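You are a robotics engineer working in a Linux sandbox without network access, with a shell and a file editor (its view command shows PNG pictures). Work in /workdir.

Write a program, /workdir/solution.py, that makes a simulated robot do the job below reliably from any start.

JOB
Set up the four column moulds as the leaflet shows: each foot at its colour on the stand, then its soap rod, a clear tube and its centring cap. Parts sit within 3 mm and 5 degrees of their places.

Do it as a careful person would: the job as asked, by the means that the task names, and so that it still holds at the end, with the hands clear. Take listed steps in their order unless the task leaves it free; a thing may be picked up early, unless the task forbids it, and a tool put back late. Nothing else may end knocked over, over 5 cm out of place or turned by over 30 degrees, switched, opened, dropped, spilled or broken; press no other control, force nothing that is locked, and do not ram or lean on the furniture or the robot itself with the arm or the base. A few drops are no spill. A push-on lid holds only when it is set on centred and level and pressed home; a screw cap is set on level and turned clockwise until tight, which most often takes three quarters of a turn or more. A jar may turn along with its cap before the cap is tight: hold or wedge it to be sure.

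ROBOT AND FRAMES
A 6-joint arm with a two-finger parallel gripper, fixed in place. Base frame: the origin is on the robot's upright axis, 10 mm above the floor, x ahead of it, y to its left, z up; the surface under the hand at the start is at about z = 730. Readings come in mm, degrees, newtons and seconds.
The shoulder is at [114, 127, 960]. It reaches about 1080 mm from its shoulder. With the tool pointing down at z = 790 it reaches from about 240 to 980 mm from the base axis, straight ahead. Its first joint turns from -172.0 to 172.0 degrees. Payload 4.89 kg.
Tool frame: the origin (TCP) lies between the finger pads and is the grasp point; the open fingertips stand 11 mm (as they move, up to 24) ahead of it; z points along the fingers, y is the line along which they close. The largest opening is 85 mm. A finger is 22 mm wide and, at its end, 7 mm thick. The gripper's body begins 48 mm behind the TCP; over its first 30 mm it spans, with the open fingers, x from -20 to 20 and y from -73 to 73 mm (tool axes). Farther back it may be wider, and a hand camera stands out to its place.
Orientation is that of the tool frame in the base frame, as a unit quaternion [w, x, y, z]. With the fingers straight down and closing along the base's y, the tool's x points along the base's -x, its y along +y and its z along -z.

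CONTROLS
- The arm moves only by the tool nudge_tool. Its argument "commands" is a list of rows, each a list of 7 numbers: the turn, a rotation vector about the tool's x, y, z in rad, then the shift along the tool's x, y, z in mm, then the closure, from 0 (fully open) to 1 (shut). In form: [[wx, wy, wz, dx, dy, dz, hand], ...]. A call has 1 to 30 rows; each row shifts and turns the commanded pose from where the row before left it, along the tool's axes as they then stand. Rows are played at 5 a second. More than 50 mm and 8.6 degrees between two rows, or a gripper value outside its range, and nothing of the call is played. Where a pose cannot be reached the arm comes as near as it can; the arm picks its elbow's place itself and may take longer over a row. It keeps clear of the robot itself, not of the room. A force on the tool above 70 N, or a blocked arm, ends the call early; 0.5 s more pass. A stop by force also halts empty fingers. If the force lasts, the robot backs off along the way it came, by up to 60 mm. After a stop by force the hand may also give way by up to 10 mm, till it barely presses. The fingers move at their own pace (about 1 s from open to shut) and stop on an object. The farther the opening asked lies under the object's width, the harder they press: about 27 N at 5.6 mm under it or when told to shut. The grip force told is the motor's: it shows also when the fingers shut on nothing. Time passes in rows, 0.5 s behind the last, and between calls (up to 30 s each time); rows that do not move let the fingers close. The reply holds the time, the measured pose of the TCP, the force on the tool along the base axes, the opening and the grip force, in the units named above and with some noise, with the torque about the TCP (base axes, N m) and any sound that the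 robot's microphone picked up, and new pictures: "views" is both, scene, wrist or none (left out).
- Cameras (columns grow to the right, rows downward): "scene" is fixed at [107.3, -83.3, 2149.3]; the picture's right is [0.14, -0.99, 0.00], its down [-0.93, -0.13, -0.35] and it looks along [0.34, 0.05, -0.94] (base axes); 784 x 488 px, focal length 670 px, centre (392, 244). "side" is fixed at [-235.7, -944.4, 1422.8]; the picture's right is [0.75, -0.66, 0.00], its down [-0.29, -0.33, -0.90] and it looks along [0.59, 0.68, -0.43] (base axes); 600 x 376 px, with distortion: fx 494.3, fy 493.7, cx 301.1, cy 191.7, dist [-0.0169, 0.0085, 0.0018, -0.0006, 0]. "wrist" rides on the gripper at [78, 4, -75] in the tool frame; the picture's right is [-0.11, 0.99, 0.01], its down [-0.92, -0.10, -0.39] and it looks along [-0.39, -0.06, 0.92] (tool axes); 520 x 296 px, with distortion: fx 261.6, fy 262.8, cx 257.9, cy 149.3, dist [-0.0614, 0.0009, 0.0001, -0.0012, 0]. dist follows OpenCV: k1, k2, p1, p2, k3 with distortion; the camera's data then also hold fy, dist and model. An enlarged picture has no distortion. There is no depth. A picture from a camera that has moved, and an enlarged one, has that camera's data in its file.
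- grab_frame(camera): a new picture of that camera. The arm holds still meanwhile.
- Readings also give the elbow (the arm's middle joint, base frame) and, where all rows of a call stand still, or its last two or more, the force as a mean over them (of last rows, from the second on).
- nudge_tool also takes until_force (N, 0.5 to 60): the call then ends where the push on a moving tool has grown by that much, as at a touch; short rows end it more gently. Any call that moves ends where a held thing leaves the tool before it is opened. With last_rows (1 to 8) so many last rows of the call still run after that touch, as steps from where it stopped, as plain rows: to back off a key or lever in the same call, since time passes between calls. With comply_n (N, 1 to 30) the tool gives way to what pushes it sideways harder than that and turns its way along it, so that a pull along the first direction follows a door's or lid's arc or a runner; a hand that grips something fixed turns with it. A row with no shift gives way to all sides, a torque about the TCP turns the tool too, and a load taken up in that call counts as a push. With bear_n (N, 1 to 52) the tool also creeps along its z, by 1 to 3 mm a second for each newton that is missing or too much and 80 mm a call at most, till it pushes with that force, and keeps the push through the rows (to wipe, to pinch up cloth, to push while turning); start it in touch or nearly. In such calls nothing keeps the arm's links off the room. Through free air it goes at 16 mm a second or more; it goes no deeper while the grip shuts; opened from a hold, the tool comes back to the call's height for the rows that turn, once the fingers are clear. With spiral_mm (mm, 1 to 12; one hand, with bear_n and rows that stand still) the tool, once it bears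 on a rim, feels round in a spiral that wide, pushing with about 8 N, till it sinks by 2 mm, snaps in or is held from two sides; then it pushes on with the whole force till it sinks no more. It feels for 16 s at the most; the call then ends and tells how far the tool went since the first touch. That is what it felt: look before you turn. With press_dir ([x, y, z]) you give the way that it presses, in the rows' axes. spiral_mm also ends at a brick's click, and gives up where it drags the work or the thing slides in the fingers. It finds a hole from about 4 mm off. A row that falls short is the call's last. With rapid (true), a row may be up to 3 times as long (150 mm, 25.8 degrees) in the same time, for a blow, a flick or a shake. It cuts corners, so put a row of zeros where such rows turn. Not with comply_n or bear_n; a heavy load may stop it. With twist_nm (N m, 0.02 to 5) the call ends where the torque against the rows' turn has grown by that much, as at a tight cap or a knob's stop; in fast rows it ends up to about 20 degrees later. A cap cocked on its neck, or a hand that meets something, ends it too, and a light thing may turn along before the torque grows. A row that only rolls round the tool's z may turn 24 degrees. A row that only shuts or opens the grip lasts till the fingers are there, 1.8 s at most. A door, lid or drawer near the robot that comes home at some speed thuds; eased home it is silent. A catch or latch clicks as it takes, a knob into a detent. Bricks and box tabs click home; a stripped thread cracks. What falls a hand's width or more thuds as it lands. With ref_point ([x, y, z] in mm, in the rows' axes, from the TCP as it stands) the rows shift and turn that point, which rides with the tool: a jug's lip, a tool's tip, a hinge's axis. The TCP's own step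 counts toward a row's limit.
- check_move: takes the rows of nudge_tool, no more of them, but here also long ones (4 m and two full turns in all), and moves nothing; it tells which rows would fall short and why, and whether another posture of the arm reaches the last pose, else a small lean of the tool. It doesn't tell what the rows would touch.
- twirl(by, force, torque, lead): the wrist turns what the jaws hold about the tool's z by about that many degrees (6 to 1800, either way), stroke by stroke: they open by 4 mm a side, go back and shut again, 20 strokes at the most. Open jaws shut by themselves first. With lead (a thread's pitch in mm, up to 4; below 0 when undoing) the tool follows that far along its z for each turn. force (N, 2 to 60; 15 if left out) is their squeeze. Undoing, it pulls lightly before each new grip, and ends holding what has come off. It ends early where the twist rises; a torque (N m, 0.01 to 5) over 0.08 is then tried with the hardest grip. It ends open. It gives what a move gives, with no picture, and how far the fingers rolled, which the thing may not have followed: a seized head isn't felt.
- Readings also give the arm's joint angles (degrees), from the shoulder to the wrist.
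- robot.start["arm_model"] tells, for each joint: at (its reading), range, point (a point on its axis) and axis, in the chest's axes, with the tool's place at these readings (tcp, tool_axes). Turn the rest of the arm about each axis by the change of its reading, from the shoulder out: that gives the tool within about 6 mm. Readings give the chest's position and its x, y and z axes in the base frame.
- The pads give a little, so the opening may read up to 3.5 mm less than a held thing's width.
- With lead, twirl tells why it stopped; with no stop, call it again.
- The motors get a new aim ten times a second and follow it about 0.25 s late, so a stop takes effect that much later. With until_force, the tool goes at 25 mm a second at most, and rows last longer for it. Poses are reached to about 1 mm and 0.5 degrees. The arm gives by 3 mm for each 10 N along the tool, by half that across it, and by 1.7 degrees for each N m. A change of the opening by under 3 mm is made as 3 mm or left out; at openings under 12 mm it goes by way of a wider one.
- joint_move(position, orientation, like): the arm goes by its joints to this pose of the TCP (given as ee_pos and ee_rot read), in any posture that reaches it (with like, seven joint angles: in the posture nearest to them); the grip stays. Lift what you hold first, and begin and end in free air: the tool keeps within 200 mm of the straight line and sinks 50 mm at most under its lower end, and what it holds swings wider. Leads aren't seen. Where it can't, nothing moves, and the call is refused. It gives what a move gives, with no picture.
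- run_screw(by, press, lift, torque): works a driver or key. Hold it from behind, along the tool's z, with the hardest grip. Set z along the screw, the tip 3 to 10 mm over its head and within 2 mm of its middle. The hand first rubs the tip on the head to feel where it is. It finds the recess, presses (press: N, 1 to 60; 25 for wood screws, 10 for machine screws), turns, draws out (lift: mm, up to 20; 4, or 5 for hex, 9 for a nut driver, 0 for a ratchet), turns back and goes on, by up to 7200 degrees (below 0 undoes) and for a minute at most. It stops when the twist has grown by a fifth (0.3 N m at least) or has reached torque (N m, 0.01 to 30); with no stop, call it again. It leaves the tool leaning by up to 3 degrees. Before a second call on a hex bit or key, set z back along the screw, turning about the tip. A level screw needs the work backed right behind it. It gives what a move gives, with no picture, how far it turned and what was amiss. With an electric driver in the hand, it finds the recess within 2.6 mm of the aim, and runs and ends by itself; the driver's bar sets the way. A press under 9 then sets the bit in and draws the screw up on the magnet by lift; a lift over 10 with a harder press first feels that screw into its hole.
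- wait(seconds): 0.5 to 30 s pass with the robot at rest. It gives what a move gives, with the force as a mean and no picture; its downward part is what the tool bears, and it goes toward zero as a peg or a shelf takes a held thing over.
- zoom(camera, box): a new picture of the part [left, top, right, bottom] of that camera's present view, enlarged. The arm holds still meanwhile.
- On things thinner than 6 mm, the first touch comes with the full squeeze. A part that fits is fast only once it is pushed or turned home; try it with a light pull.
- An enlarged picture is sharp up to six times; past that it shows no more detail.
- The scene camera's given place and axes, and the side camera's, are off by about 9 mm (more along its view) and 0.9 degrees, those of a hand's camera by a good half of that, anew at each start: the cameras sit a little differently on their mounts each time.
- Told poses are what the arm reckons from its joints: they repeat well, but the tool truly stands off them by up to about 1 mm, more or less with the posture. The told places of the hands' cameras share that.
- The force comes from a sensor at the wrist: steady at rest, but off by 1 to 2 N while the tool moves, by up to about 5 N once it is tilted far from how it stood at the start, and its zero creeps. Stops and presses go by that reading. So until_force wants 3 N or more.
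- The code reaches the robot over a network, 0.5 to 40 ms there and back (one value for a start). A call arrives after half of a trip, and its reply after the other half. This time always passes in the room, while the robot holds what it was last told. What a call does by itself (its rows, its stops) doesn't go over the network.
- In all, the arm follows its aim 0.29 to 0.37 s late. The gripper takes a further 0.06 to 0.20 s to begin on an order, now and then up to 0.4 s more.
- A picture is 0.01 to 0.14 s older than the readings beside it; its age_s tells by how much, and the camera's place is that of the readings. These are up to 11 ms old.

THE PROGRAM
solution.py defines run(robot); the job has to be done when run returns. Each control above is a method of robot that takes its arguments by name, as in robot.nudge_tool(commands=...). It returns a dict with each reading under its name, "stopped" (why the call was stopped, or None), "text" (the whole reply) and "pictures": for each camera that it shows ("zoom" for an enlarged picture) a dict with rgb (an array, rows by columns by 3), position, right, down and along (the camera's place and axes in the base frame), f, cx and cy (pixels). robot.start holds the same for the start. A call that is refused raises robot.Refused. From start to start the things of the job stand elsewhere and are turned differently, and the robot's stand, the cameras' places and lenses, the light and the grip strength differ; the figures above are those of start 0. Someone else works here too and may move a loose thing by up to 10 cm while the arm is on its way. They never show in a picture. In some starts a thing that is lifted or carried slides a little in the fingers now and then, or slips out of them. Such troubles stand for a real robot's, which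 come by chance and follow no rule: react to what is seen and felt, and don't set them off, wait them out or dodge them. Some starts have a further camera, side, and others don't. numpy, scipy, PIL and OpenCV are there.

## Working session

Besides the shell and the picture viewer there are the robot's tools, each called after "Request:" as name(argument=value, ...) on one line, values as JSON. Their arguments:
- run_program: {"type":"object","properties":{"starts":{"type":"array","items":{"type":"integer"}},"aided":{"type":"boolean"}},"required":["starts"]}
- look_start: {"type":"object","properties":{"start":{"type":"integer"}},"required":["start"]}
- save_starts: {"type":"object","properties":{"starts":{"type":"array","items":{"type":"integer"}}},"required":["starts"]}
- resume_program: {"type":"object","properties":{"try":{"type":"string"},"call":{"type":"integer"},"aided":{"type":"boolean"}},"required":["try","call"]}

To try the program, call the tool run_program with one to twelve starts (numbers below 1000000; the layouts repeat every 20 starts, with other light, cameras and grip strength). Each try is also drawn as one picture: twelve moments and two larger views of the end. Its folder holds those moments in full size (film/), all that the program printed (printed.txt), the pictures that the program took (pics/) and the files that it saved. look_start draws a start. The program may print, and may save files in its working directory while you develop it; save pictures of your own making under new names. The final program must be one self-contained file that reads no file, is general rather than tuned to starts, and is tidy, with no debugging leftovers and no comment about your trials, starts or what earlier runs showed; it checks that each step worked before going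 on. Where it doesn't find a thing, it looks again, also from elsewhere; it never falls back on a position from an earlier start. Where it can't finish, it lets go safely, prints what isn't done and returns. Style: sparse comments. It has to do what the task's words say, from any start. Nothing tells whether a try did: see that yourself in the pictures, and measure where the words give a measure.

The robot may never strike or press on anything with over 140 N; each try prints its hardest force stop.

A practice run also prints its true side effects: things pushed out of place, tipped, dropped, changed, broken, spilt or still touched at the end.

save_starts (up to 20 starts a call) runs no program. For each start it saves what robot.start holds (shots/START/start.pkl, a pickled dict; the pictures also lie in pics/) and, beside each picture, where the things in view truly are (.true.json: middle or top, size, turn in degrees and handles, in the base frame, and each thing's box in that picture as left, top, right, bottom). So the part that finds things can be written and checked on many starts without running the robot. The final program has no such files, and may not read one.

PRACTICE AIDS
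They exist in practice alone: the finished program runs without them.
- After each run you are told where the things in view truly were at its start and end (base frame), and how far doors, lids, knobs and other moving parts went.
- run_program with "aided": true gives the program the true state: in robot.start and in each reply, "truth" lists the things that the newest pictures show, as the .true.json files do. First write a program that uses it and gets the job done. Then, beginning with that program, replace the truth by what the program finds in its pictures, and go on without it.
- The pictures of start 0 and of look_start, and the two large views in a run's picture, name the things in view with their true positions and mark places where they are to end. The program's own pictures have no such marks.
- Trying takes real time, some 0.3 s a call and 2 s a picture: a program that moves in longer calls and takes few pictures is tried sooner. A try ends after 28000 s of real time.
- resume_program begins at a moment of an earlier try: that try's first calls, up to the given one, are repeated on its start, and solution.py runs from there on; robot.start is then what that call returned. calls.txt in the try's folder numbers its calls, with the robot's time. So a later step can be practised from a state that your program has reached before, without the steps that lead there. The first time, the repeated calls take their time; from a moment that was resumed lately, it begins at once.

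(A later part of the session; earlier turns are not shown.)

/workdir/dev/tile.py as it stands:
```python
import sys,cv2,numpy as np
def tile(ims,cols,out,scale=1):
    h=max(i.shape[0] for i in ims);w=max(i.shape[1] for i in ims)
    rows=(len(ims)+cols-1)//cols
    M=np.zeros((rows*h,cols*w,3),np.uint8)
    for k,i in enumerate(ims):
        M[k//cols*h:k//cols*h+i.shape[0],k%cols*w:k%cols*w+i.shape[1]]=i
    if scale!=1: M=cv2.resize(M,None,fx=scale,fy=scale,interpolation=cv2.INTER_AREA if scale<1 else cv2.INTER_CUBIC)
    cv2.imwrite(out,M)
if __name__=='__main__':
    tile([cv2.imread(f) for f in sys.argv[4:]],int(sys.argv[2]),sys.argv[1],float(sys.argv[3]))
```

Request:
run_program(starts=[8], aided=true)

```text
start 8: the program ran to its end; ended at 200 s after 157 calls; force stops 0; side effects: none; picture: runs/003_start8/film.png
truly, at the start (base frame, mm): column mould stand middle [481.0, -247.0, 755.0], turned 162.0 degrees; yellow mould foot middle [549.0, 60.0, 769.0], turned -96.0 degrees; yellow soap star rod middle [389.0, -411.0, 809.0], turned -53.0 degrees; clear mould tube middle [314.0, -509.0, 797.0], turned 76.0 degrees; yellow centring cap middle [386.0, 177.0, 760.0], turned -160.0 degrees; red mould foot middle [379.0, 97.0, 769.0], turned 48.0 degrees; red soap heart rod middle [550.0, -417.0, 809.0], turned 0.0 degrees; clear mould tube middle [384.0, -496.0, 797.0], turned 6.0 degrees; red centring cap middle [672.0, 225.0, 757.0], turned 21.0 degrees; purple mould foot middle [644.0, 11.0, 769.0], turned 118.0 degrees; purple soap hexagon rod middle [308.0, -410.0, 809.0], turned -2.0 degrees; clear mould tube middle [479.0, -504.0, 797.0], turned -118.0 degrees; purple centring cap middle [541.0, 149.0, 760.0],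 turned 29.0 degrees; green mould foot middle [466.0, 82.0, 769.0], turned -169.0 degrees; green soap leaf rod middle [468.0, -413.0, 809.0], turned 143.0 degrees; clear mould tube middle [582.0, -521.0, 797.0], turned -75.0 degrees
truly, at the end (base frame, mm): column mould stand middle [481.0, -247.0, 755.0], turned 162.0 degrees; yellow mould foot middle [549.0, 60.0, 769.0], turned -96.0 degrees; yellow soap star rod middle [389.0, -411.0, 809.0], turned -53.0 degrees; clear mould tube middle [314.0, -509.0, 797.0], turned 76.0 degrees; yellow centring cap middle [386.0, 177.0, 760.0], turned -160.0 degrees; red mould foot middle [379.0, 97.0, 769.0], turned 48.0 degrees; red soap heart rod middle [550.0, -417.0, 809.0], turned 0.0 degrees; clear mould tube middle [384.0, -496.0, 797.0], turned 6.0 degrees; red centring cap middle [672.0, 225.0, 757.0], turned 21.0 degrees; purple mould foot middle [644.0, 11.0, 769.0], turned 118.0 degrees; purple soap hexagon rod middle [308.0, -410.0, 809.0], turned -2.0 degrees; clear mould tube middle [479.0, -504.0, 797.0], turned -118.0 degrees; purple centring cap middle [541.0, 149.0, 760.0], turned 29.0 degrees; green mould foot middle [466.0, 82.0, 769.0], turned -169.0 degrees; green soap leaf rod middle [468.0, -413.0, 809.0], turned 143.0 degrees; clear mould tube middle [582.0, -521.0, 797.0], turned -75.0 degrees
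3.9 [-14.5, 7.1, 0.0, 125.2, 130.9, 70.2, 85.4]
   settled [536.6, 100.1, 887.6] [ 0.22  0.04 -0.01]
go [551.27116736 192.85375848 888.92331084] -> [551.5, 193.3, 888.9] [-0.17 -0.13 -0.18] None 146.6 [15.0, 19.6, 0.0, 106.1, 116.8, 107.9, 116.6]
   settled [551.6, 193.0, 889.0] [-0.03 -0.3  -0.21]
go [541.33947448 152.08274703 896.52930278] -> [541.5, 151.9, 896.7] [ 0.12 -0.44  0.02] None 151.6 [2.2, 10.5, 0.0, 117.0, 127.1, 90.1, -27.8]
   settled [541.3, 151.5, 896.7] [-0.02 -0.36  0.02]
go [460.05389603  33.88104247 896.66784585] -> [460.7, 34.1, 896.7] [ 0.03 -0.12  0.03] None 156.5 [-27.2, -5.0, 0.0, 134.4, 123.3, 70.8, 71.7]
   settled [460.8, 34.2, 896.7] [ 0.03 -0.12  0.03]
go [476.27116736 125.85375848 897.92331084] -> [475.7, 126.3, 897.7] [ 0.1   0.1  -0.15] None 159.2 [9.5, 7.2, 0.0, 121.4, 121.6, 108.9, 110.8]
   settled [475.6, 126.0, 897.8] [ 0.01  0.03 -0.14]
go [466.33947448  85.08274703 905.52930278] -> [467.0, 84.4, 905.6] [0.11 0.03 0.13] None 164.0 [-7.1, -2.5, 0.0, 129.7, 127.1, 89.9, -37.2]
   settled [467.0, 84.4, 905.7] [-0.08 -0.14  0.02]
go [ 462.05389603 -461.11895753  944.66784585] -> [464.0, -460.4, 944.6] [ 0.08 -0.04  0.29] None 169.7 [-65.9, 26.8, 0.0, 83.9, 93.8, 78.8, 32.2]
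   settled [464.0, -460.4, 944.5] [ 0.06 -0.19  0.29]
go [ 473.80641147 -394.46713038  955.28153312] -> [473.9, -395.1, 954.3] [-0.    0.19 -0.3 ] None 173.2 [-50.8, 12.2, 0.0, 111.4, 137.2, 105.1, 47.7]
   settled [473.9, -395.1, 954.4] [ 0.16  0.17 -0.33]
go [ 480.18739979 -403.07685011  955.94159795] -> [480.0, -402.9, 955.5] [ 0.17 -0.19  0.27] None 178.0 [-57.1, 15.6, 0.0, 100.3, 115.8, 90.1, -87.3]
   settled [480.1, -402.9, 955.5] [ 0.14 -0.08  0.13]
go [462.05389603 153.88104247 887.66784585] -> [460.6, 154.4, 888.8] [-0.24  0.24 -0.09] None 182.9 [-9.2, -2.0, 0.0, 135.2, 133.2, 70.1, 90.9]
   settled [460.8, 153.9, 888.8] [-0.2  -0.02 -0.01]
go [478.27116736 245.85375848 888.92331084] -> [478.5, 246.1, 888.7] [-0.06  0.29 -0.21] None 185.5 [22.9, 15.6, 0.0, 111.1, 115.3, 106.9, 124.8]
   settled [478.6, 246.0, 888.7] [-0.09 -0.06 -0.19]
go [468.33947448 205.08274703 896.52930278] -> [468.6, 205.2, 896.2] [-0.14  0.08  0.38] None 190.4 [9.7, 4.2, 0.0, 124.6, 128.9, 90.1, -20.7]
   settled [468.6, 205.2, 896.1] [-0.14  0.08  0.27]
go [ 450. -100.  950.] -> [450.0, -99.3, 950.3] [ 0.23 -0.23  0.23] None 194.3 [-33.8, -8.6, 0.0, 127.2, 118.3, 89.9, -34.0]
0 85.3 0.0 195.1
0.3 59.2 0.1 196.5
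0.6 34.5 0.0 197.8
0.8 17.1 0.1 199.0
1 0.0 36.4 200.3
```

```bash
cd /workdir; ls runs; head -24 runs/003_start8/printed.txt; tail -6 runs/003_start8/printed.txt
```

```text
002_start8
003_start8
go [ 300. -300. 1050.] -> [299.9, -299.4, 1049.5] [-0.23  0.    0.  ] None 1.4 [-71.7, -17.3, 0.0, 118.3, 101.2, 90.1, -71.7]
go [ 467.5807231  -276.55964927  995.49856486] -> [468.0, -276.7, 995.6] [0.35 0.1  0.05] None 3.9 [-49.9, 1.7, 0.0, 110.3, 111.7, 90.1, -119.9]
   settled [467.7, -276.8, 995.8] [ 0.09  0.07 -0.2 ]
go [ 442.55606804 -345.31432396  939.01070458] -> [442.6, -345.6, 939.2] [-0.19  0.34  0.35] None 6.3 [-65.8, 14.2, 0.0, 103.5, 99.0, 72.4, -139.1]
   settled [442.7, -345.5, 939.4] [-0.28  0.27  0.37]
go [ 451.44035073 -233.5807231   995.49856486] -> [451.8, -233.6, 995.1] [-0.17 -0.32 -0.04] None 10.4 [-47.7, -3.6, 0.0, 115.5, 111.8, 90.3, -27.7]
   settled [451.8, -233.8, 994.9] [-0.04 -0.23  0.08]
go [ 485.06105462 -243.15185512  920.3231552 ] -> [484.8, -242.8, 920.2] [ 0.   0.  -0.2] None 14.2 [-45.6, 6.3, 0.0, 117.9, 124.2, 90.1, 64.6]
   settled [484.9, -242.8, 920.1] [-0.13  0.19  0.05]
go [ 519.44393196 -148.68567604  939.01070458] -> [519.7, -148.8, 938.0] [-0.06 -0.2  -0.17] None 17.3 [-21.8, 7.9, 0.0, 117.1, 125.7, 114.8, 88.3]
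   settled [519.7, -148.8, 938.1] [-0.06 -0.2  -0.17]
go [ 510.55964927 -260.4192769   995.49856486] -> [510.9, -260.3, 997.1] [ 0.23 -0.04  0.08] None 22.2 [-44.8, 5.2, 0.0, 106.5, 111.8, 90.2, 155.0]
   settled [511.0, -260.3, 997.0] [ 0.23 -0.04  0.08]
go [ 434.64460767 -232.78846143  962.66784585] -> [434.6, -232.3, 962.6] [-0.06  0.    0.22] None 24.5 [-56.4, -12.3, 0.0, 135.3, 139.3, 78.2, 145.1]
   settled [434.5, -232.4, 962.6] [-0.11  0.25  0.1 ]
go [543.05389603  11.88104247 896.66784585] -> [543.3, 12.0, 896.3] [ 0.25 -0.13 -0.26] None 28.9 [-24.9, 7.0, 0.0, 122.5, 124.3, 70.6, 74.4]
   settled [543.5, 11.9, 896.4] [ 0.15 -0.04 -0.11]
go [559.27116736 103.85375848 897.92331084] -> [559.6, 103.5, 898.1] [-0.06  0.12 -0.12] None 31.6 [5.6, 15.8, 0.0, 110.8, 120.9, 109.3, 106.8]
   settled [559.5, 103.4, 898.1] [-0.09 -0.06 -0.19]
go [549.33947448  63.08274703 905.52930278] -> [549.3, 63.2, 905.8] [-0.2   0.3   0.27] None 36.4 [-8.5, 7.9, 0.0, 118.7, 126.9, 89.9, -38.8]
   settled [549.3, 63.3, 905.6] [-0.2   0.3   0.16]
go [ 383.05389603 -459.11895753  944.66784585] -> [384.5, -459.0, 947.3] [-0.47  0.09  0.2 ] None 42.1 [-72.4, 21.0, 0.0, 91.7, 94.7, 81.3, 25.8]
   settled [384.5, -459.0, 947.2] [-0.47  0.09  0.2 ]
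go [ 394.80641147 -392.46713038  955.28153312] -> [395.0, -393.8, 954.3] [-0.06  0.12 -0.12] None 45.6 [-58.3, 4.6, 0.0, 121.1, 140.9, 103.3, 40.1]
go [ 450. -100.  950.] -> [450.0, -99.3, 950.3] [ 0.23 -0.23  0.23] None 194.3 [-33.8, -8.6, 0.0, 127.2, 118.3, 89.9, -34.0]
0 85.3 0.0 195.1
0.3 59.2 0.1 196.5
0.6 34.5 0.0 197.8
0.8 17.1 0.1 199.0
1 0.0 36.4 200.3
```

```bash
cd /workdir; cp runs/003_start8/data.pkl dev/d8.pkl; python3 -c "
import pickle,sys
sys.path.insert(0,'dev')
from tile import tile
D,_=pickle.load(open('dev/d8.pkl','rb'))
for k in ('foot','cap','rod'):
    tile([d['pic']['rgb'][:,:,::-1] for d in D if k in d['tag']],3,f'my/{k}.png')
tile([d['pic']['rgb'][:,:,::-1] for d in D if 'tube' in d['tag'] or 'fing' in d['tag']]+[d['pic']['rgb'][:,:,::-1] for d in D[2:10:2]],3,f'my/tube.png')
"
```

```text
(no output)
```

View /workdir/my/foot.png

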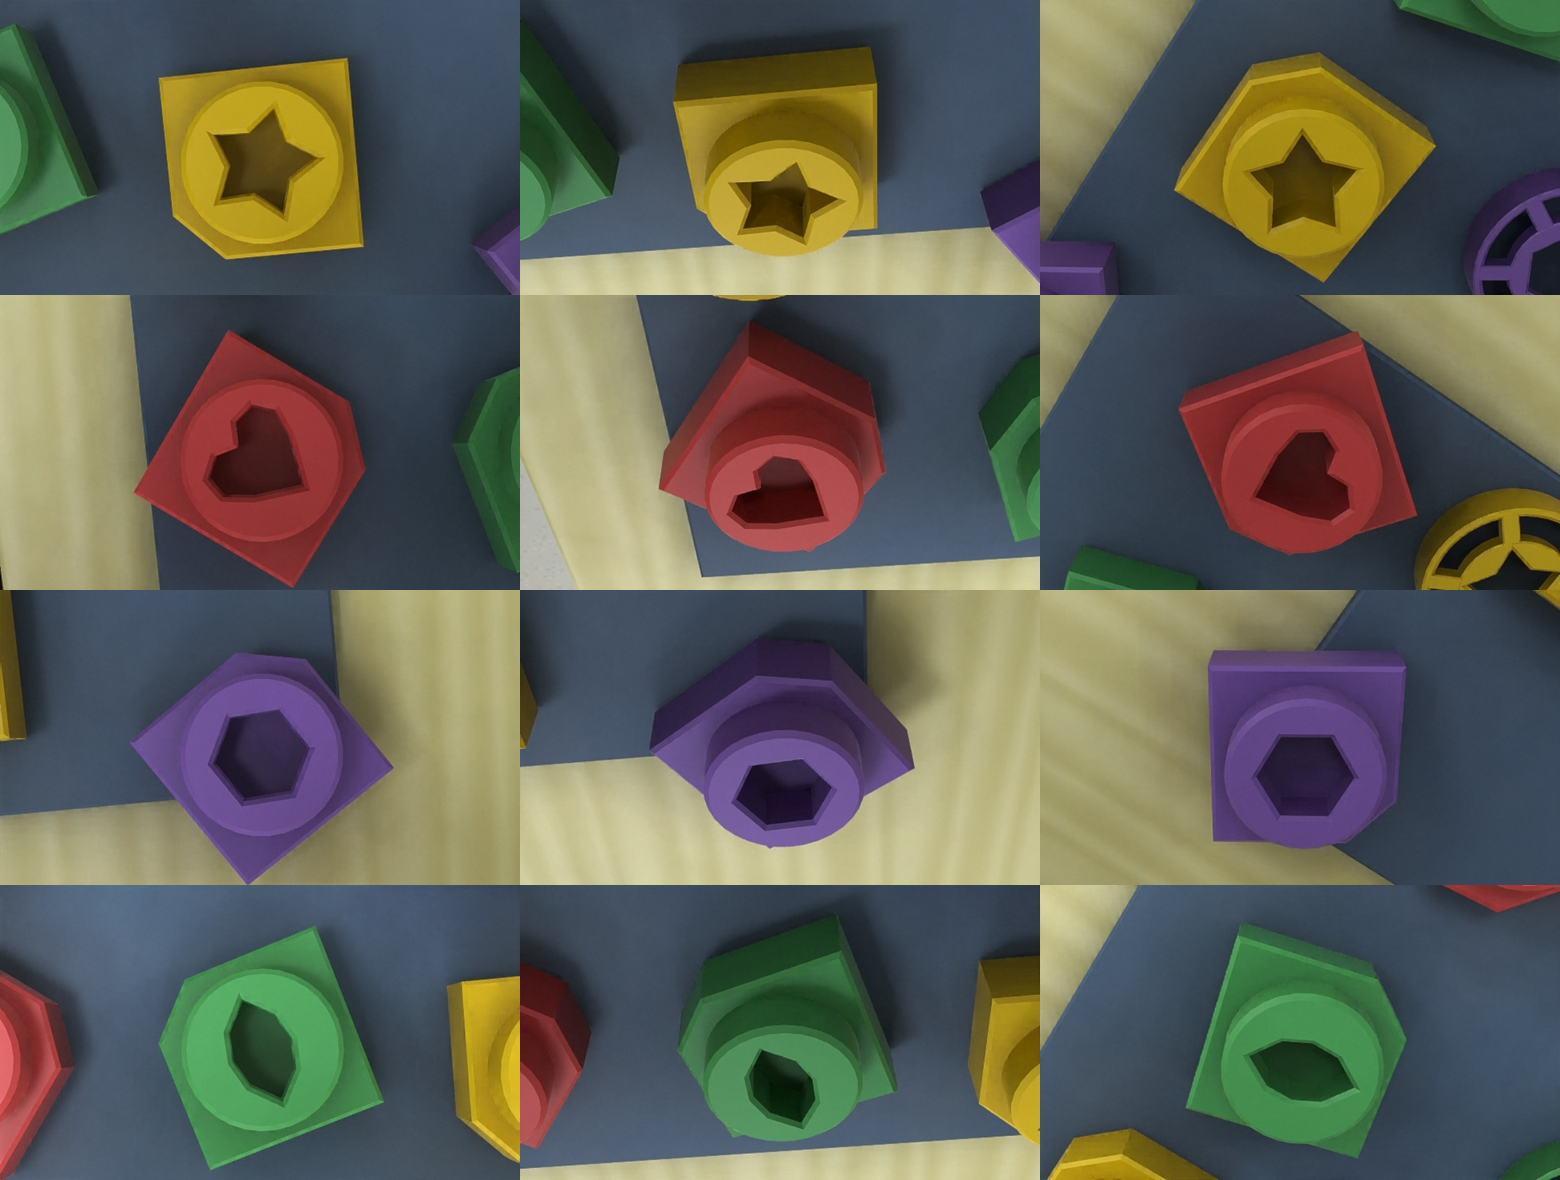

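View /workdir/my/cap.png

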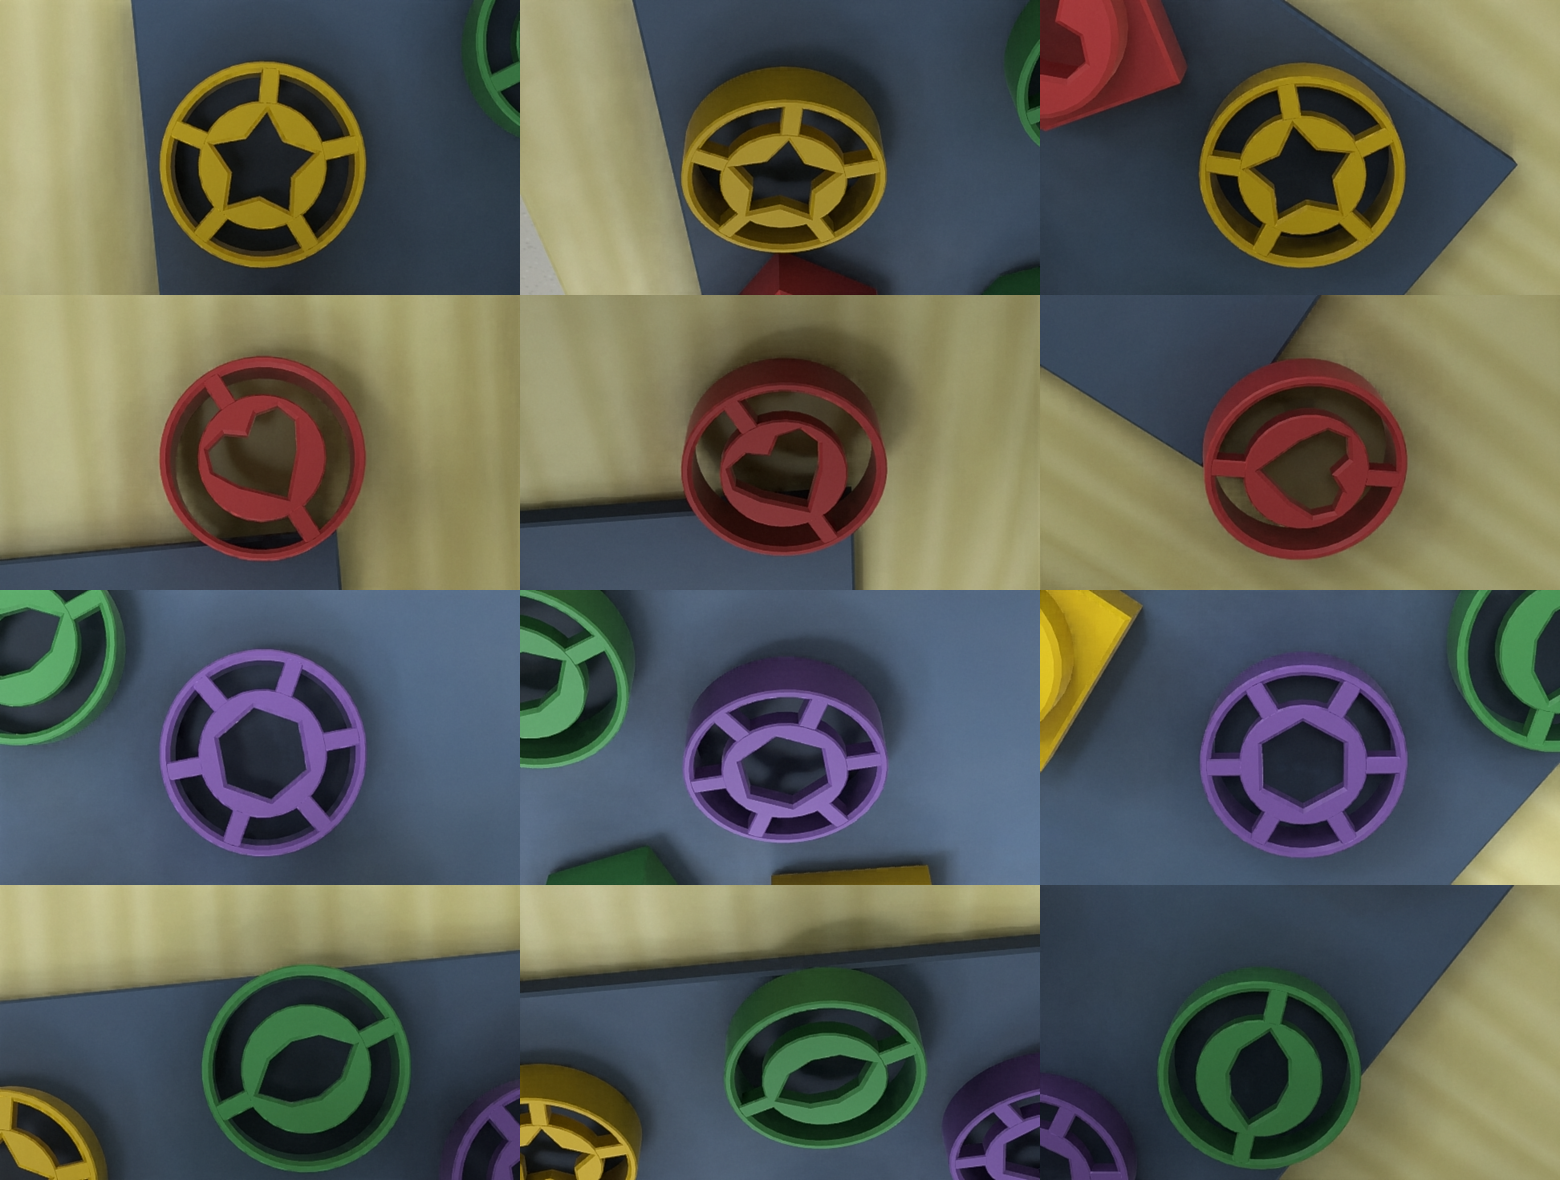

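View /workdir/my/rod.png

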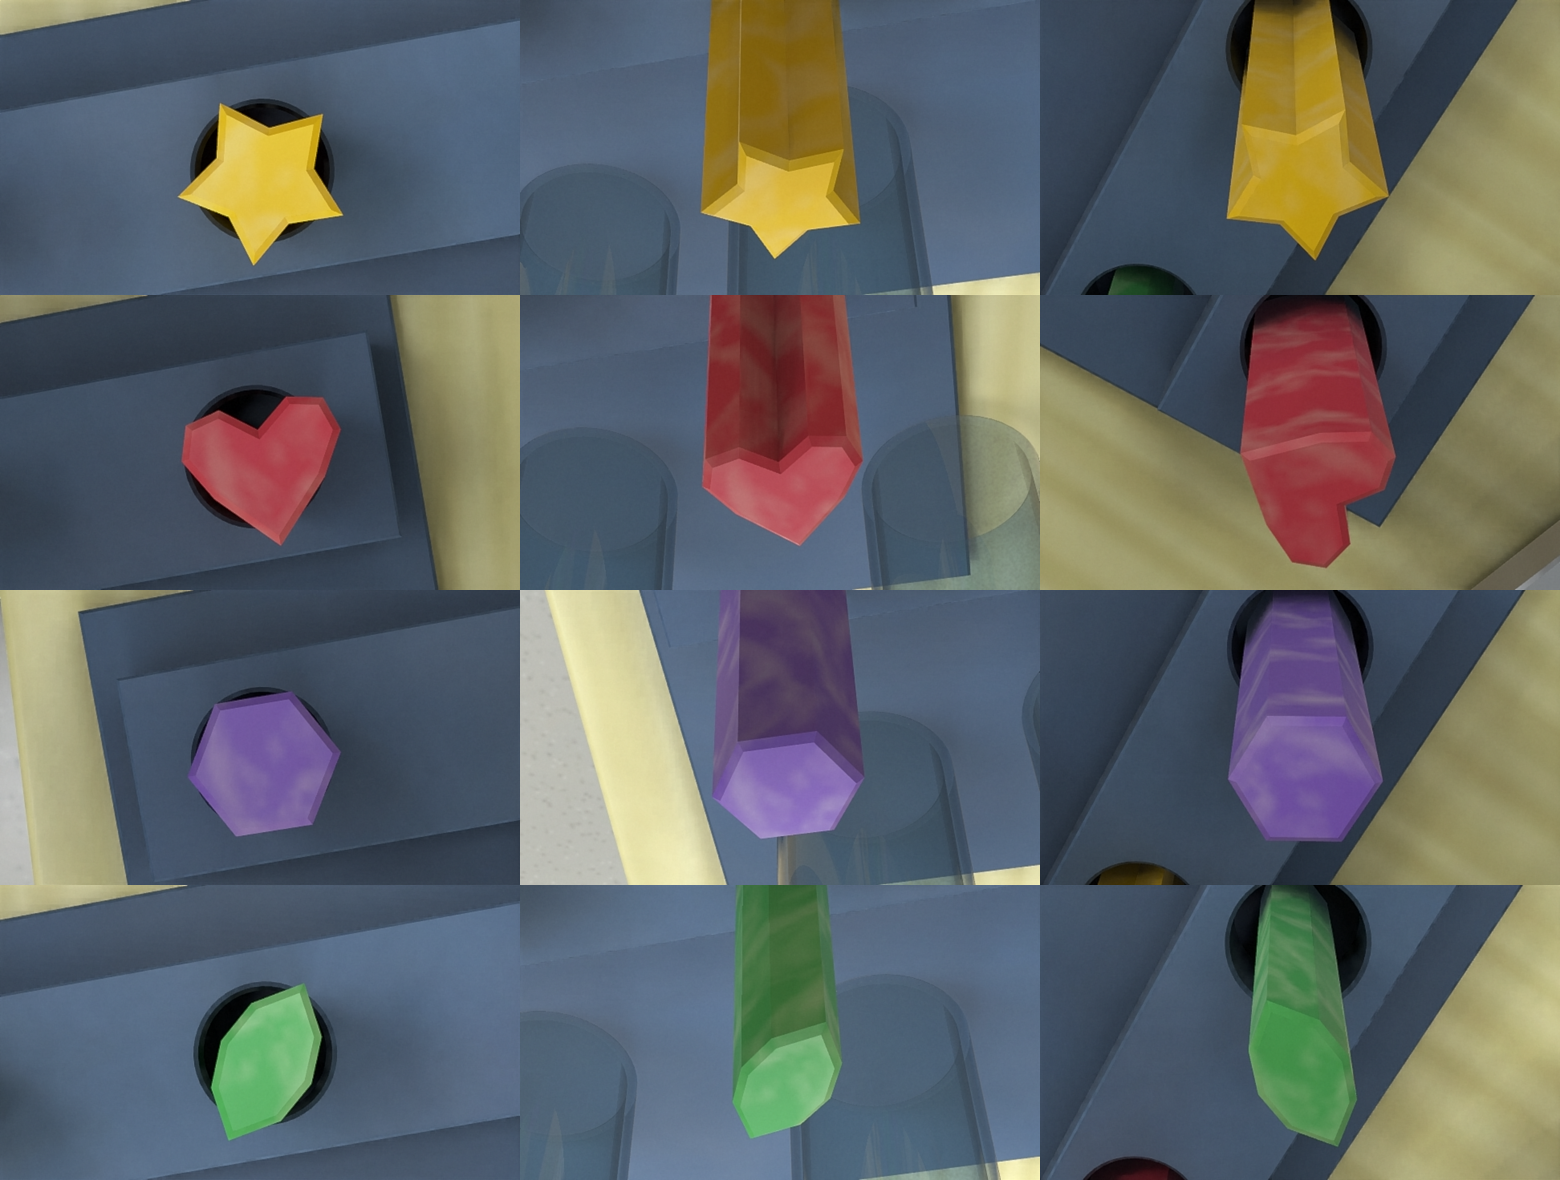

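View /workdir/my/tube.png

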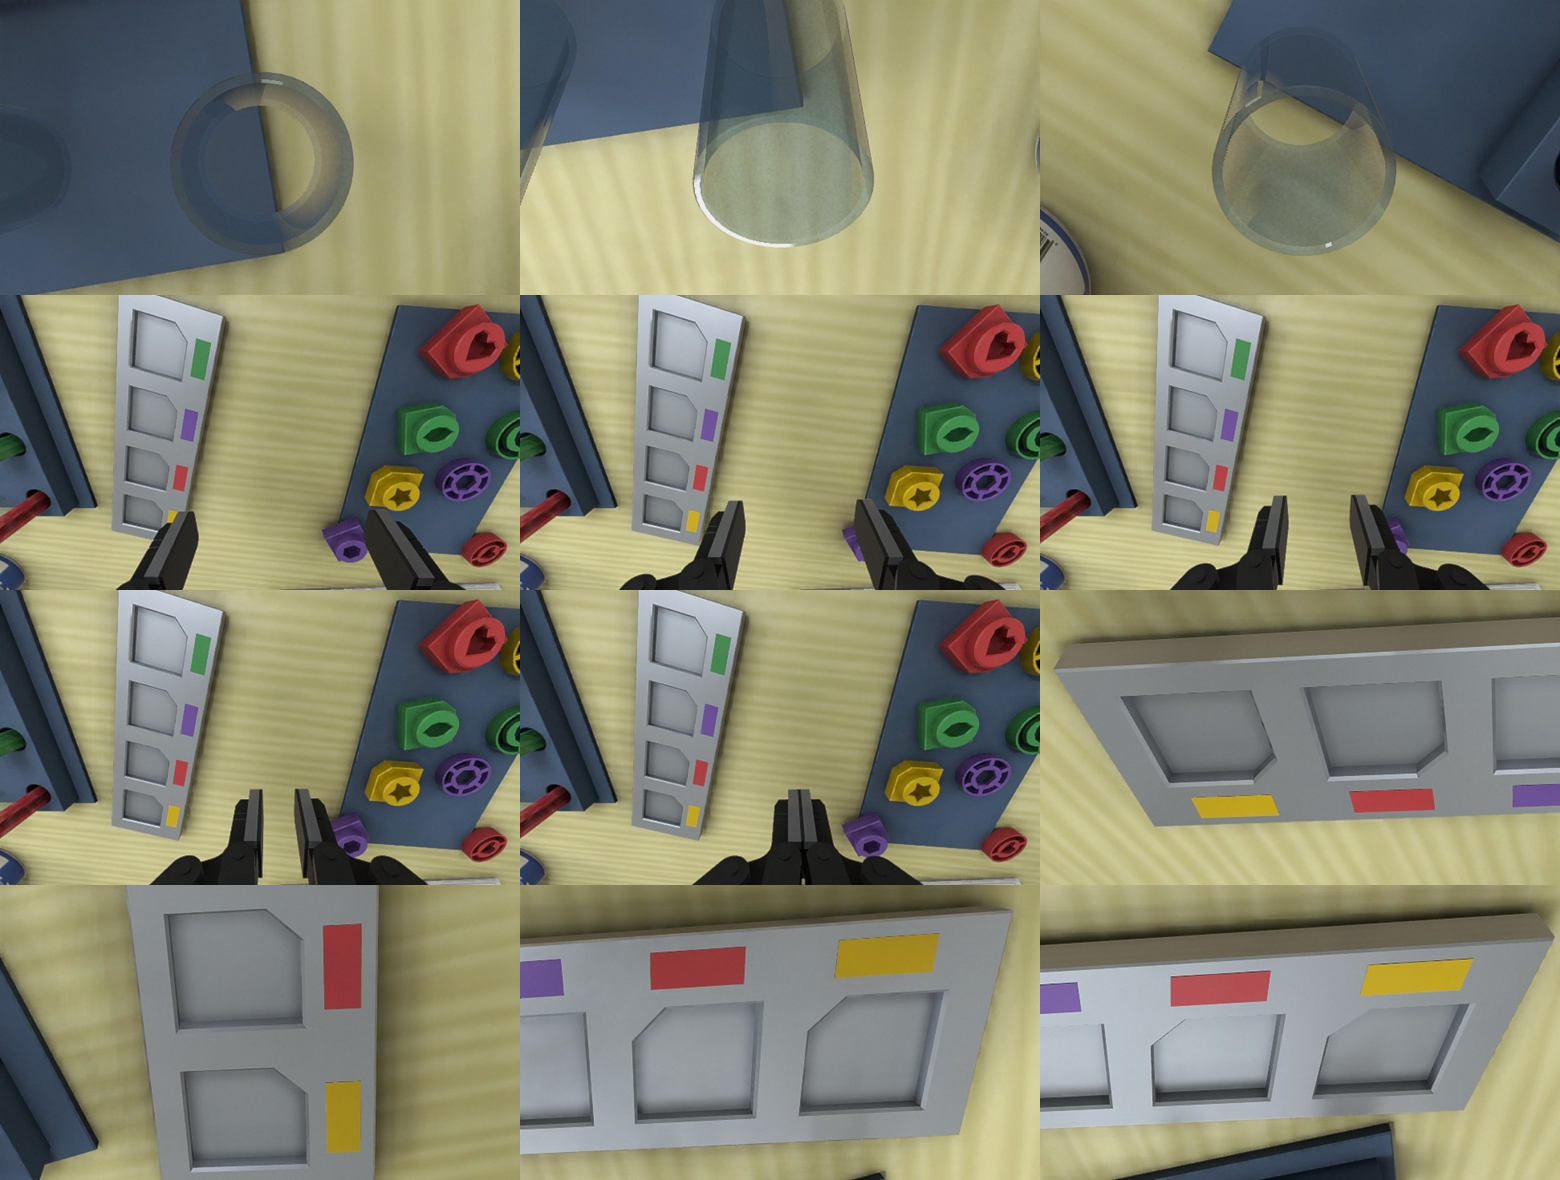

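```bash
cd /workdir; cat > dev/cal0.py <<'EOF'
import pickle,sys,cv2,numpy as np
from scipy.optimize import least_squares
from scipy.spatial.transform import Rotation as Rot
from scipy.ndimage import map_coordinates
D,st=pickle.load(open('dev/d8.pkl','rb'))
def cam(d,c6):
    p=d['pic']; M=np.c_[p['right'],p['down'],p['along']]
    M=Rot.from_matrix(M).as_matrix()
    return p['position']+M@c6[:3], M@Rot.from_rotvec(c6[3:6]*.01).as_matrix(), p['f']*(1+(c6[6]*.01 if len(c6)>6 else 0)), np.array([p['cx'],p['cy']])+(c6[7:9] if len(c6)>7 else 0)
def proj(C,P):
    q=(P-C[0])@C[1]; return C[3]+C[2]*q[...,:2]/q[...,2:]
def Rz(a): return Rot.from_euler('z',a,degrees=True).as_matrix()
def pts(x):
    pos,yaw,pitch,w,h=x[:3],x[3],x[4],x[5],x[6]
    P=[];N=[]
    for k in range(4):
        c=np.array([(k-1.5)*pitch,0,0])
        for t in np.linspace(-.8,.8,9):
            for s in(-1,1):
                P.append(c+[t*w/2,s*h/2,0]);N.append([0,s,0]);P.append(c+[s*w/2,t*h/2,0]);N.append([s,0,0])
    return np.array(P)@Rz(yaw).T+pos,np.array(N,float)@Rz(yaw).T
if __name__=='__main__':
  S=[d for d in D if d['tag']=='stand']
  x=np.r_[np.array([481,-247,765])+Rz(162)@[0,-38,0],162,77,41,16,np.zeros(6)]
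  for it,rng in enumerate((8,6,4,2,1.5,1.5,1.5)):
    if it==6: pickle.dump(x,open('dev/cal8.pkl','wb')); x=np.r_[x,0,0,0]
    P,N=pts(x); obs=[]
    for d in S:
        C=cam(d,x[7:]); u=proj(C,P); T=np.cross(N,[0,0,1.]); t=proj(C,P+T)-u; t/=np.linalg.norm(t,axis=1)[:,None]; n=np.c_[-t[:,1],t[:,0]]
        dn=((proj(C,P+N)-u)*n).sum(1); n*=np.sign(dn)[:,None]
        im=d['pic']['rgb'].astype(np.float32); s=cv2.GaussianBlur(im.max(2)-im.min(2),(0,0),.8)
        k=np.arange(-rng*2.3,rng*2.3,.1); q=u[:,None]+k[None,:,None]*n[:,None]
        v=map_coordinates(s,[q[...,1],q[...,0]],order=3,mode='nearest'); g=-(v[:,10:]-v[:,:-10]); j=g.argmax(1)
        ok=(g.max(1)>8)&(u[:,0]>8)&(u[:,0]<512)&(u[:,1]>8)&(u[:,1]<287)
        obs.append((ok,(u+k[j+5][:,None]*n)[ok],n[ok]))
    def res(x,split=False):
        P,_=pts(x); r=[((proj(cam(d,x[7:]),P[ok])-u)*n).sum(1) for d,(ok,u,n) in zip(S,obs)]
        return r if split else np.concatenate(r)
    x=least_squares(res,x,loss='soft_l1',f_scale=.5).x
    print(x.round(2),np.median(abs(res(x))).round(2))
    if it>4: print([round(float(np.sqrt((r**2).mean())),2) for r in res(x,True)])
EOF
python3 dev/cal0.py
```

```text
[ 4.9196e+02 -2.1239e+02  7.6547e+02  1.6195e+02  7.7580e+01  3.9560e+01
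  1.5710e+01 -1.2700e+00 -3.5100e+00 -4.2000e-01  3.7000e-01  3.3000e-01
 -7.0000e-02] 0.22
[ 4.9194e+02 -2.1236e+02  7.6547e+02  1.6197e+02  7.7590e+01  3.9580e+01
  1.5720e+01 -1.3700e+00 -3.5000e+00 -4.9000e-01  3.7000e-01  3.7000e-01
 -1.0000e-01] 0.2
[ 4.9193e+02 -2.1236e+02  7.6547e+02  1.6198e+02  7.7590e+01  3.9580e+01
  1.5720e+01 -1.3800e+00 -3.5000e+00 -4.8000e-01  3.7000e-01  3.7000e-01
 -1.1000e-01] 0.2
[ 4.9193e+02 -2.1236e+02  7.6547e+02  1.6197e+02  7.7590e+01  3.9580e+01
  1.5720e+01 -1.3800e+00 -3.5000e+00 -4.8000e-01  3.7000e-01  3.7000e-01
 -1.0000e-01] 0.2
[ 4.9193e+02 -2.1236e+02  7.6547e+02  1.6197e+02  7.7590e+01  3.9590e+01
  1.5710e+01 -1.3600e+00 -3.5000e+00 -4.9000e-01  3.7000e-01  3.7000e-01
 -1.0000e-01] 0.16
[ 4.9193e+02 -2.1236e+02  7.6547e+02  1.6197e+02  7.7590e+01  3.9580e+01
  1.5710e+01 -1.3600e+00 -3.5000e+00 -4.7000e-01  3.7000e-01  3.7000e-01
 -1.0000e-01] 0.15
[0.46, 0.45, 0.33, 0.25, 0.42, 0.31, 0.19, 0.12, 0.19, 0.26, 0.12, 0.19, 0.17, 0.35]
[ 4.9196e+02 -2.1234e+02  7.6547e+02  1.6197e+02  7.7540e+01  3.9570e+01
  1.5730e+01 -1.0300e+00 -4.7800e+00 -4.9000e-01  4.7000e-01  3.9000e-01
 -1.0000e-01  8.0000e-02  8.9000e-01 -3.5400e+00] 0.17
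[0.48, 0.44, 0.3, 0.21, 0.27, 0.25, 0.15, 0.13, 0.15, 0.19, 0.17, 0.18, 0.15, 0.32]
```

```bash
cd /workdir; cat > dev/rect0.py <<'EOF'
import sys; sys.path.insert(0,'dev')
from cal0 import *
from tile import tile
x=pickle.load(open('dev/cal8.pkl','rb')); c6=x[7:]
T={t['name']:t for t in st['truth']}
def rect(d,c,yaw,half,res=8,halfy=None,grid=5):
    halfy=halfy or half
    gx=(np.arange(2*half*res)+.5)/res-half; gy=(np.arange(2*halfy*res)+.5)/res-halfy
    X,Y=np.meshgrid(gx,-gy); P=np.stack([X,Y,0*X],-1)@Rz(yaw).T+c
    u=proj(cam(d,c6),P).astype(np.float32)
    im=cv2.remap(np.ascontiguousarray(d['pic']['rgb'][:,:,::-1]),u[...,0],u[...,1],cv2.INTER_CUBIC)
    for a in range(-half//grid*grid,half,grid):
        for b in range(-halfy//grid*grid,halfy,grid):
            cv2.circle(im,(int((a+half)*res),int((halfy-b)*res)),2 if a==0 and b==0 else 1,(255,255,255) if a and b else (255,255,0),-1)
    return im
if __name__=='__main__':
  ims=[]
  for kind,z,half,res in(('foot',786,32,6),('rod',863,16,12),('cap',768,32,6)):
    for n,t in T.items():
        if kind in n:
            d=[d for d in D if d['tag']==n][0]
            ims.append(rect(d,[*t['centre'][:2],z if t['tilt']==0 else z-3],t['yaw'],half,res))
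  tile(ims,4,'my/t.png')
  tile([rect(D[i],np.array([481,-247,765.3])+Rz(161.97)@[s*100,0,0],161.97,75,5,60) for i,s in((6,-1),(7,1),(2,-1),(9,1))],2,'my/t2.png')
EOF
python3 dev/rect0.py
```

```text
(no output)
```

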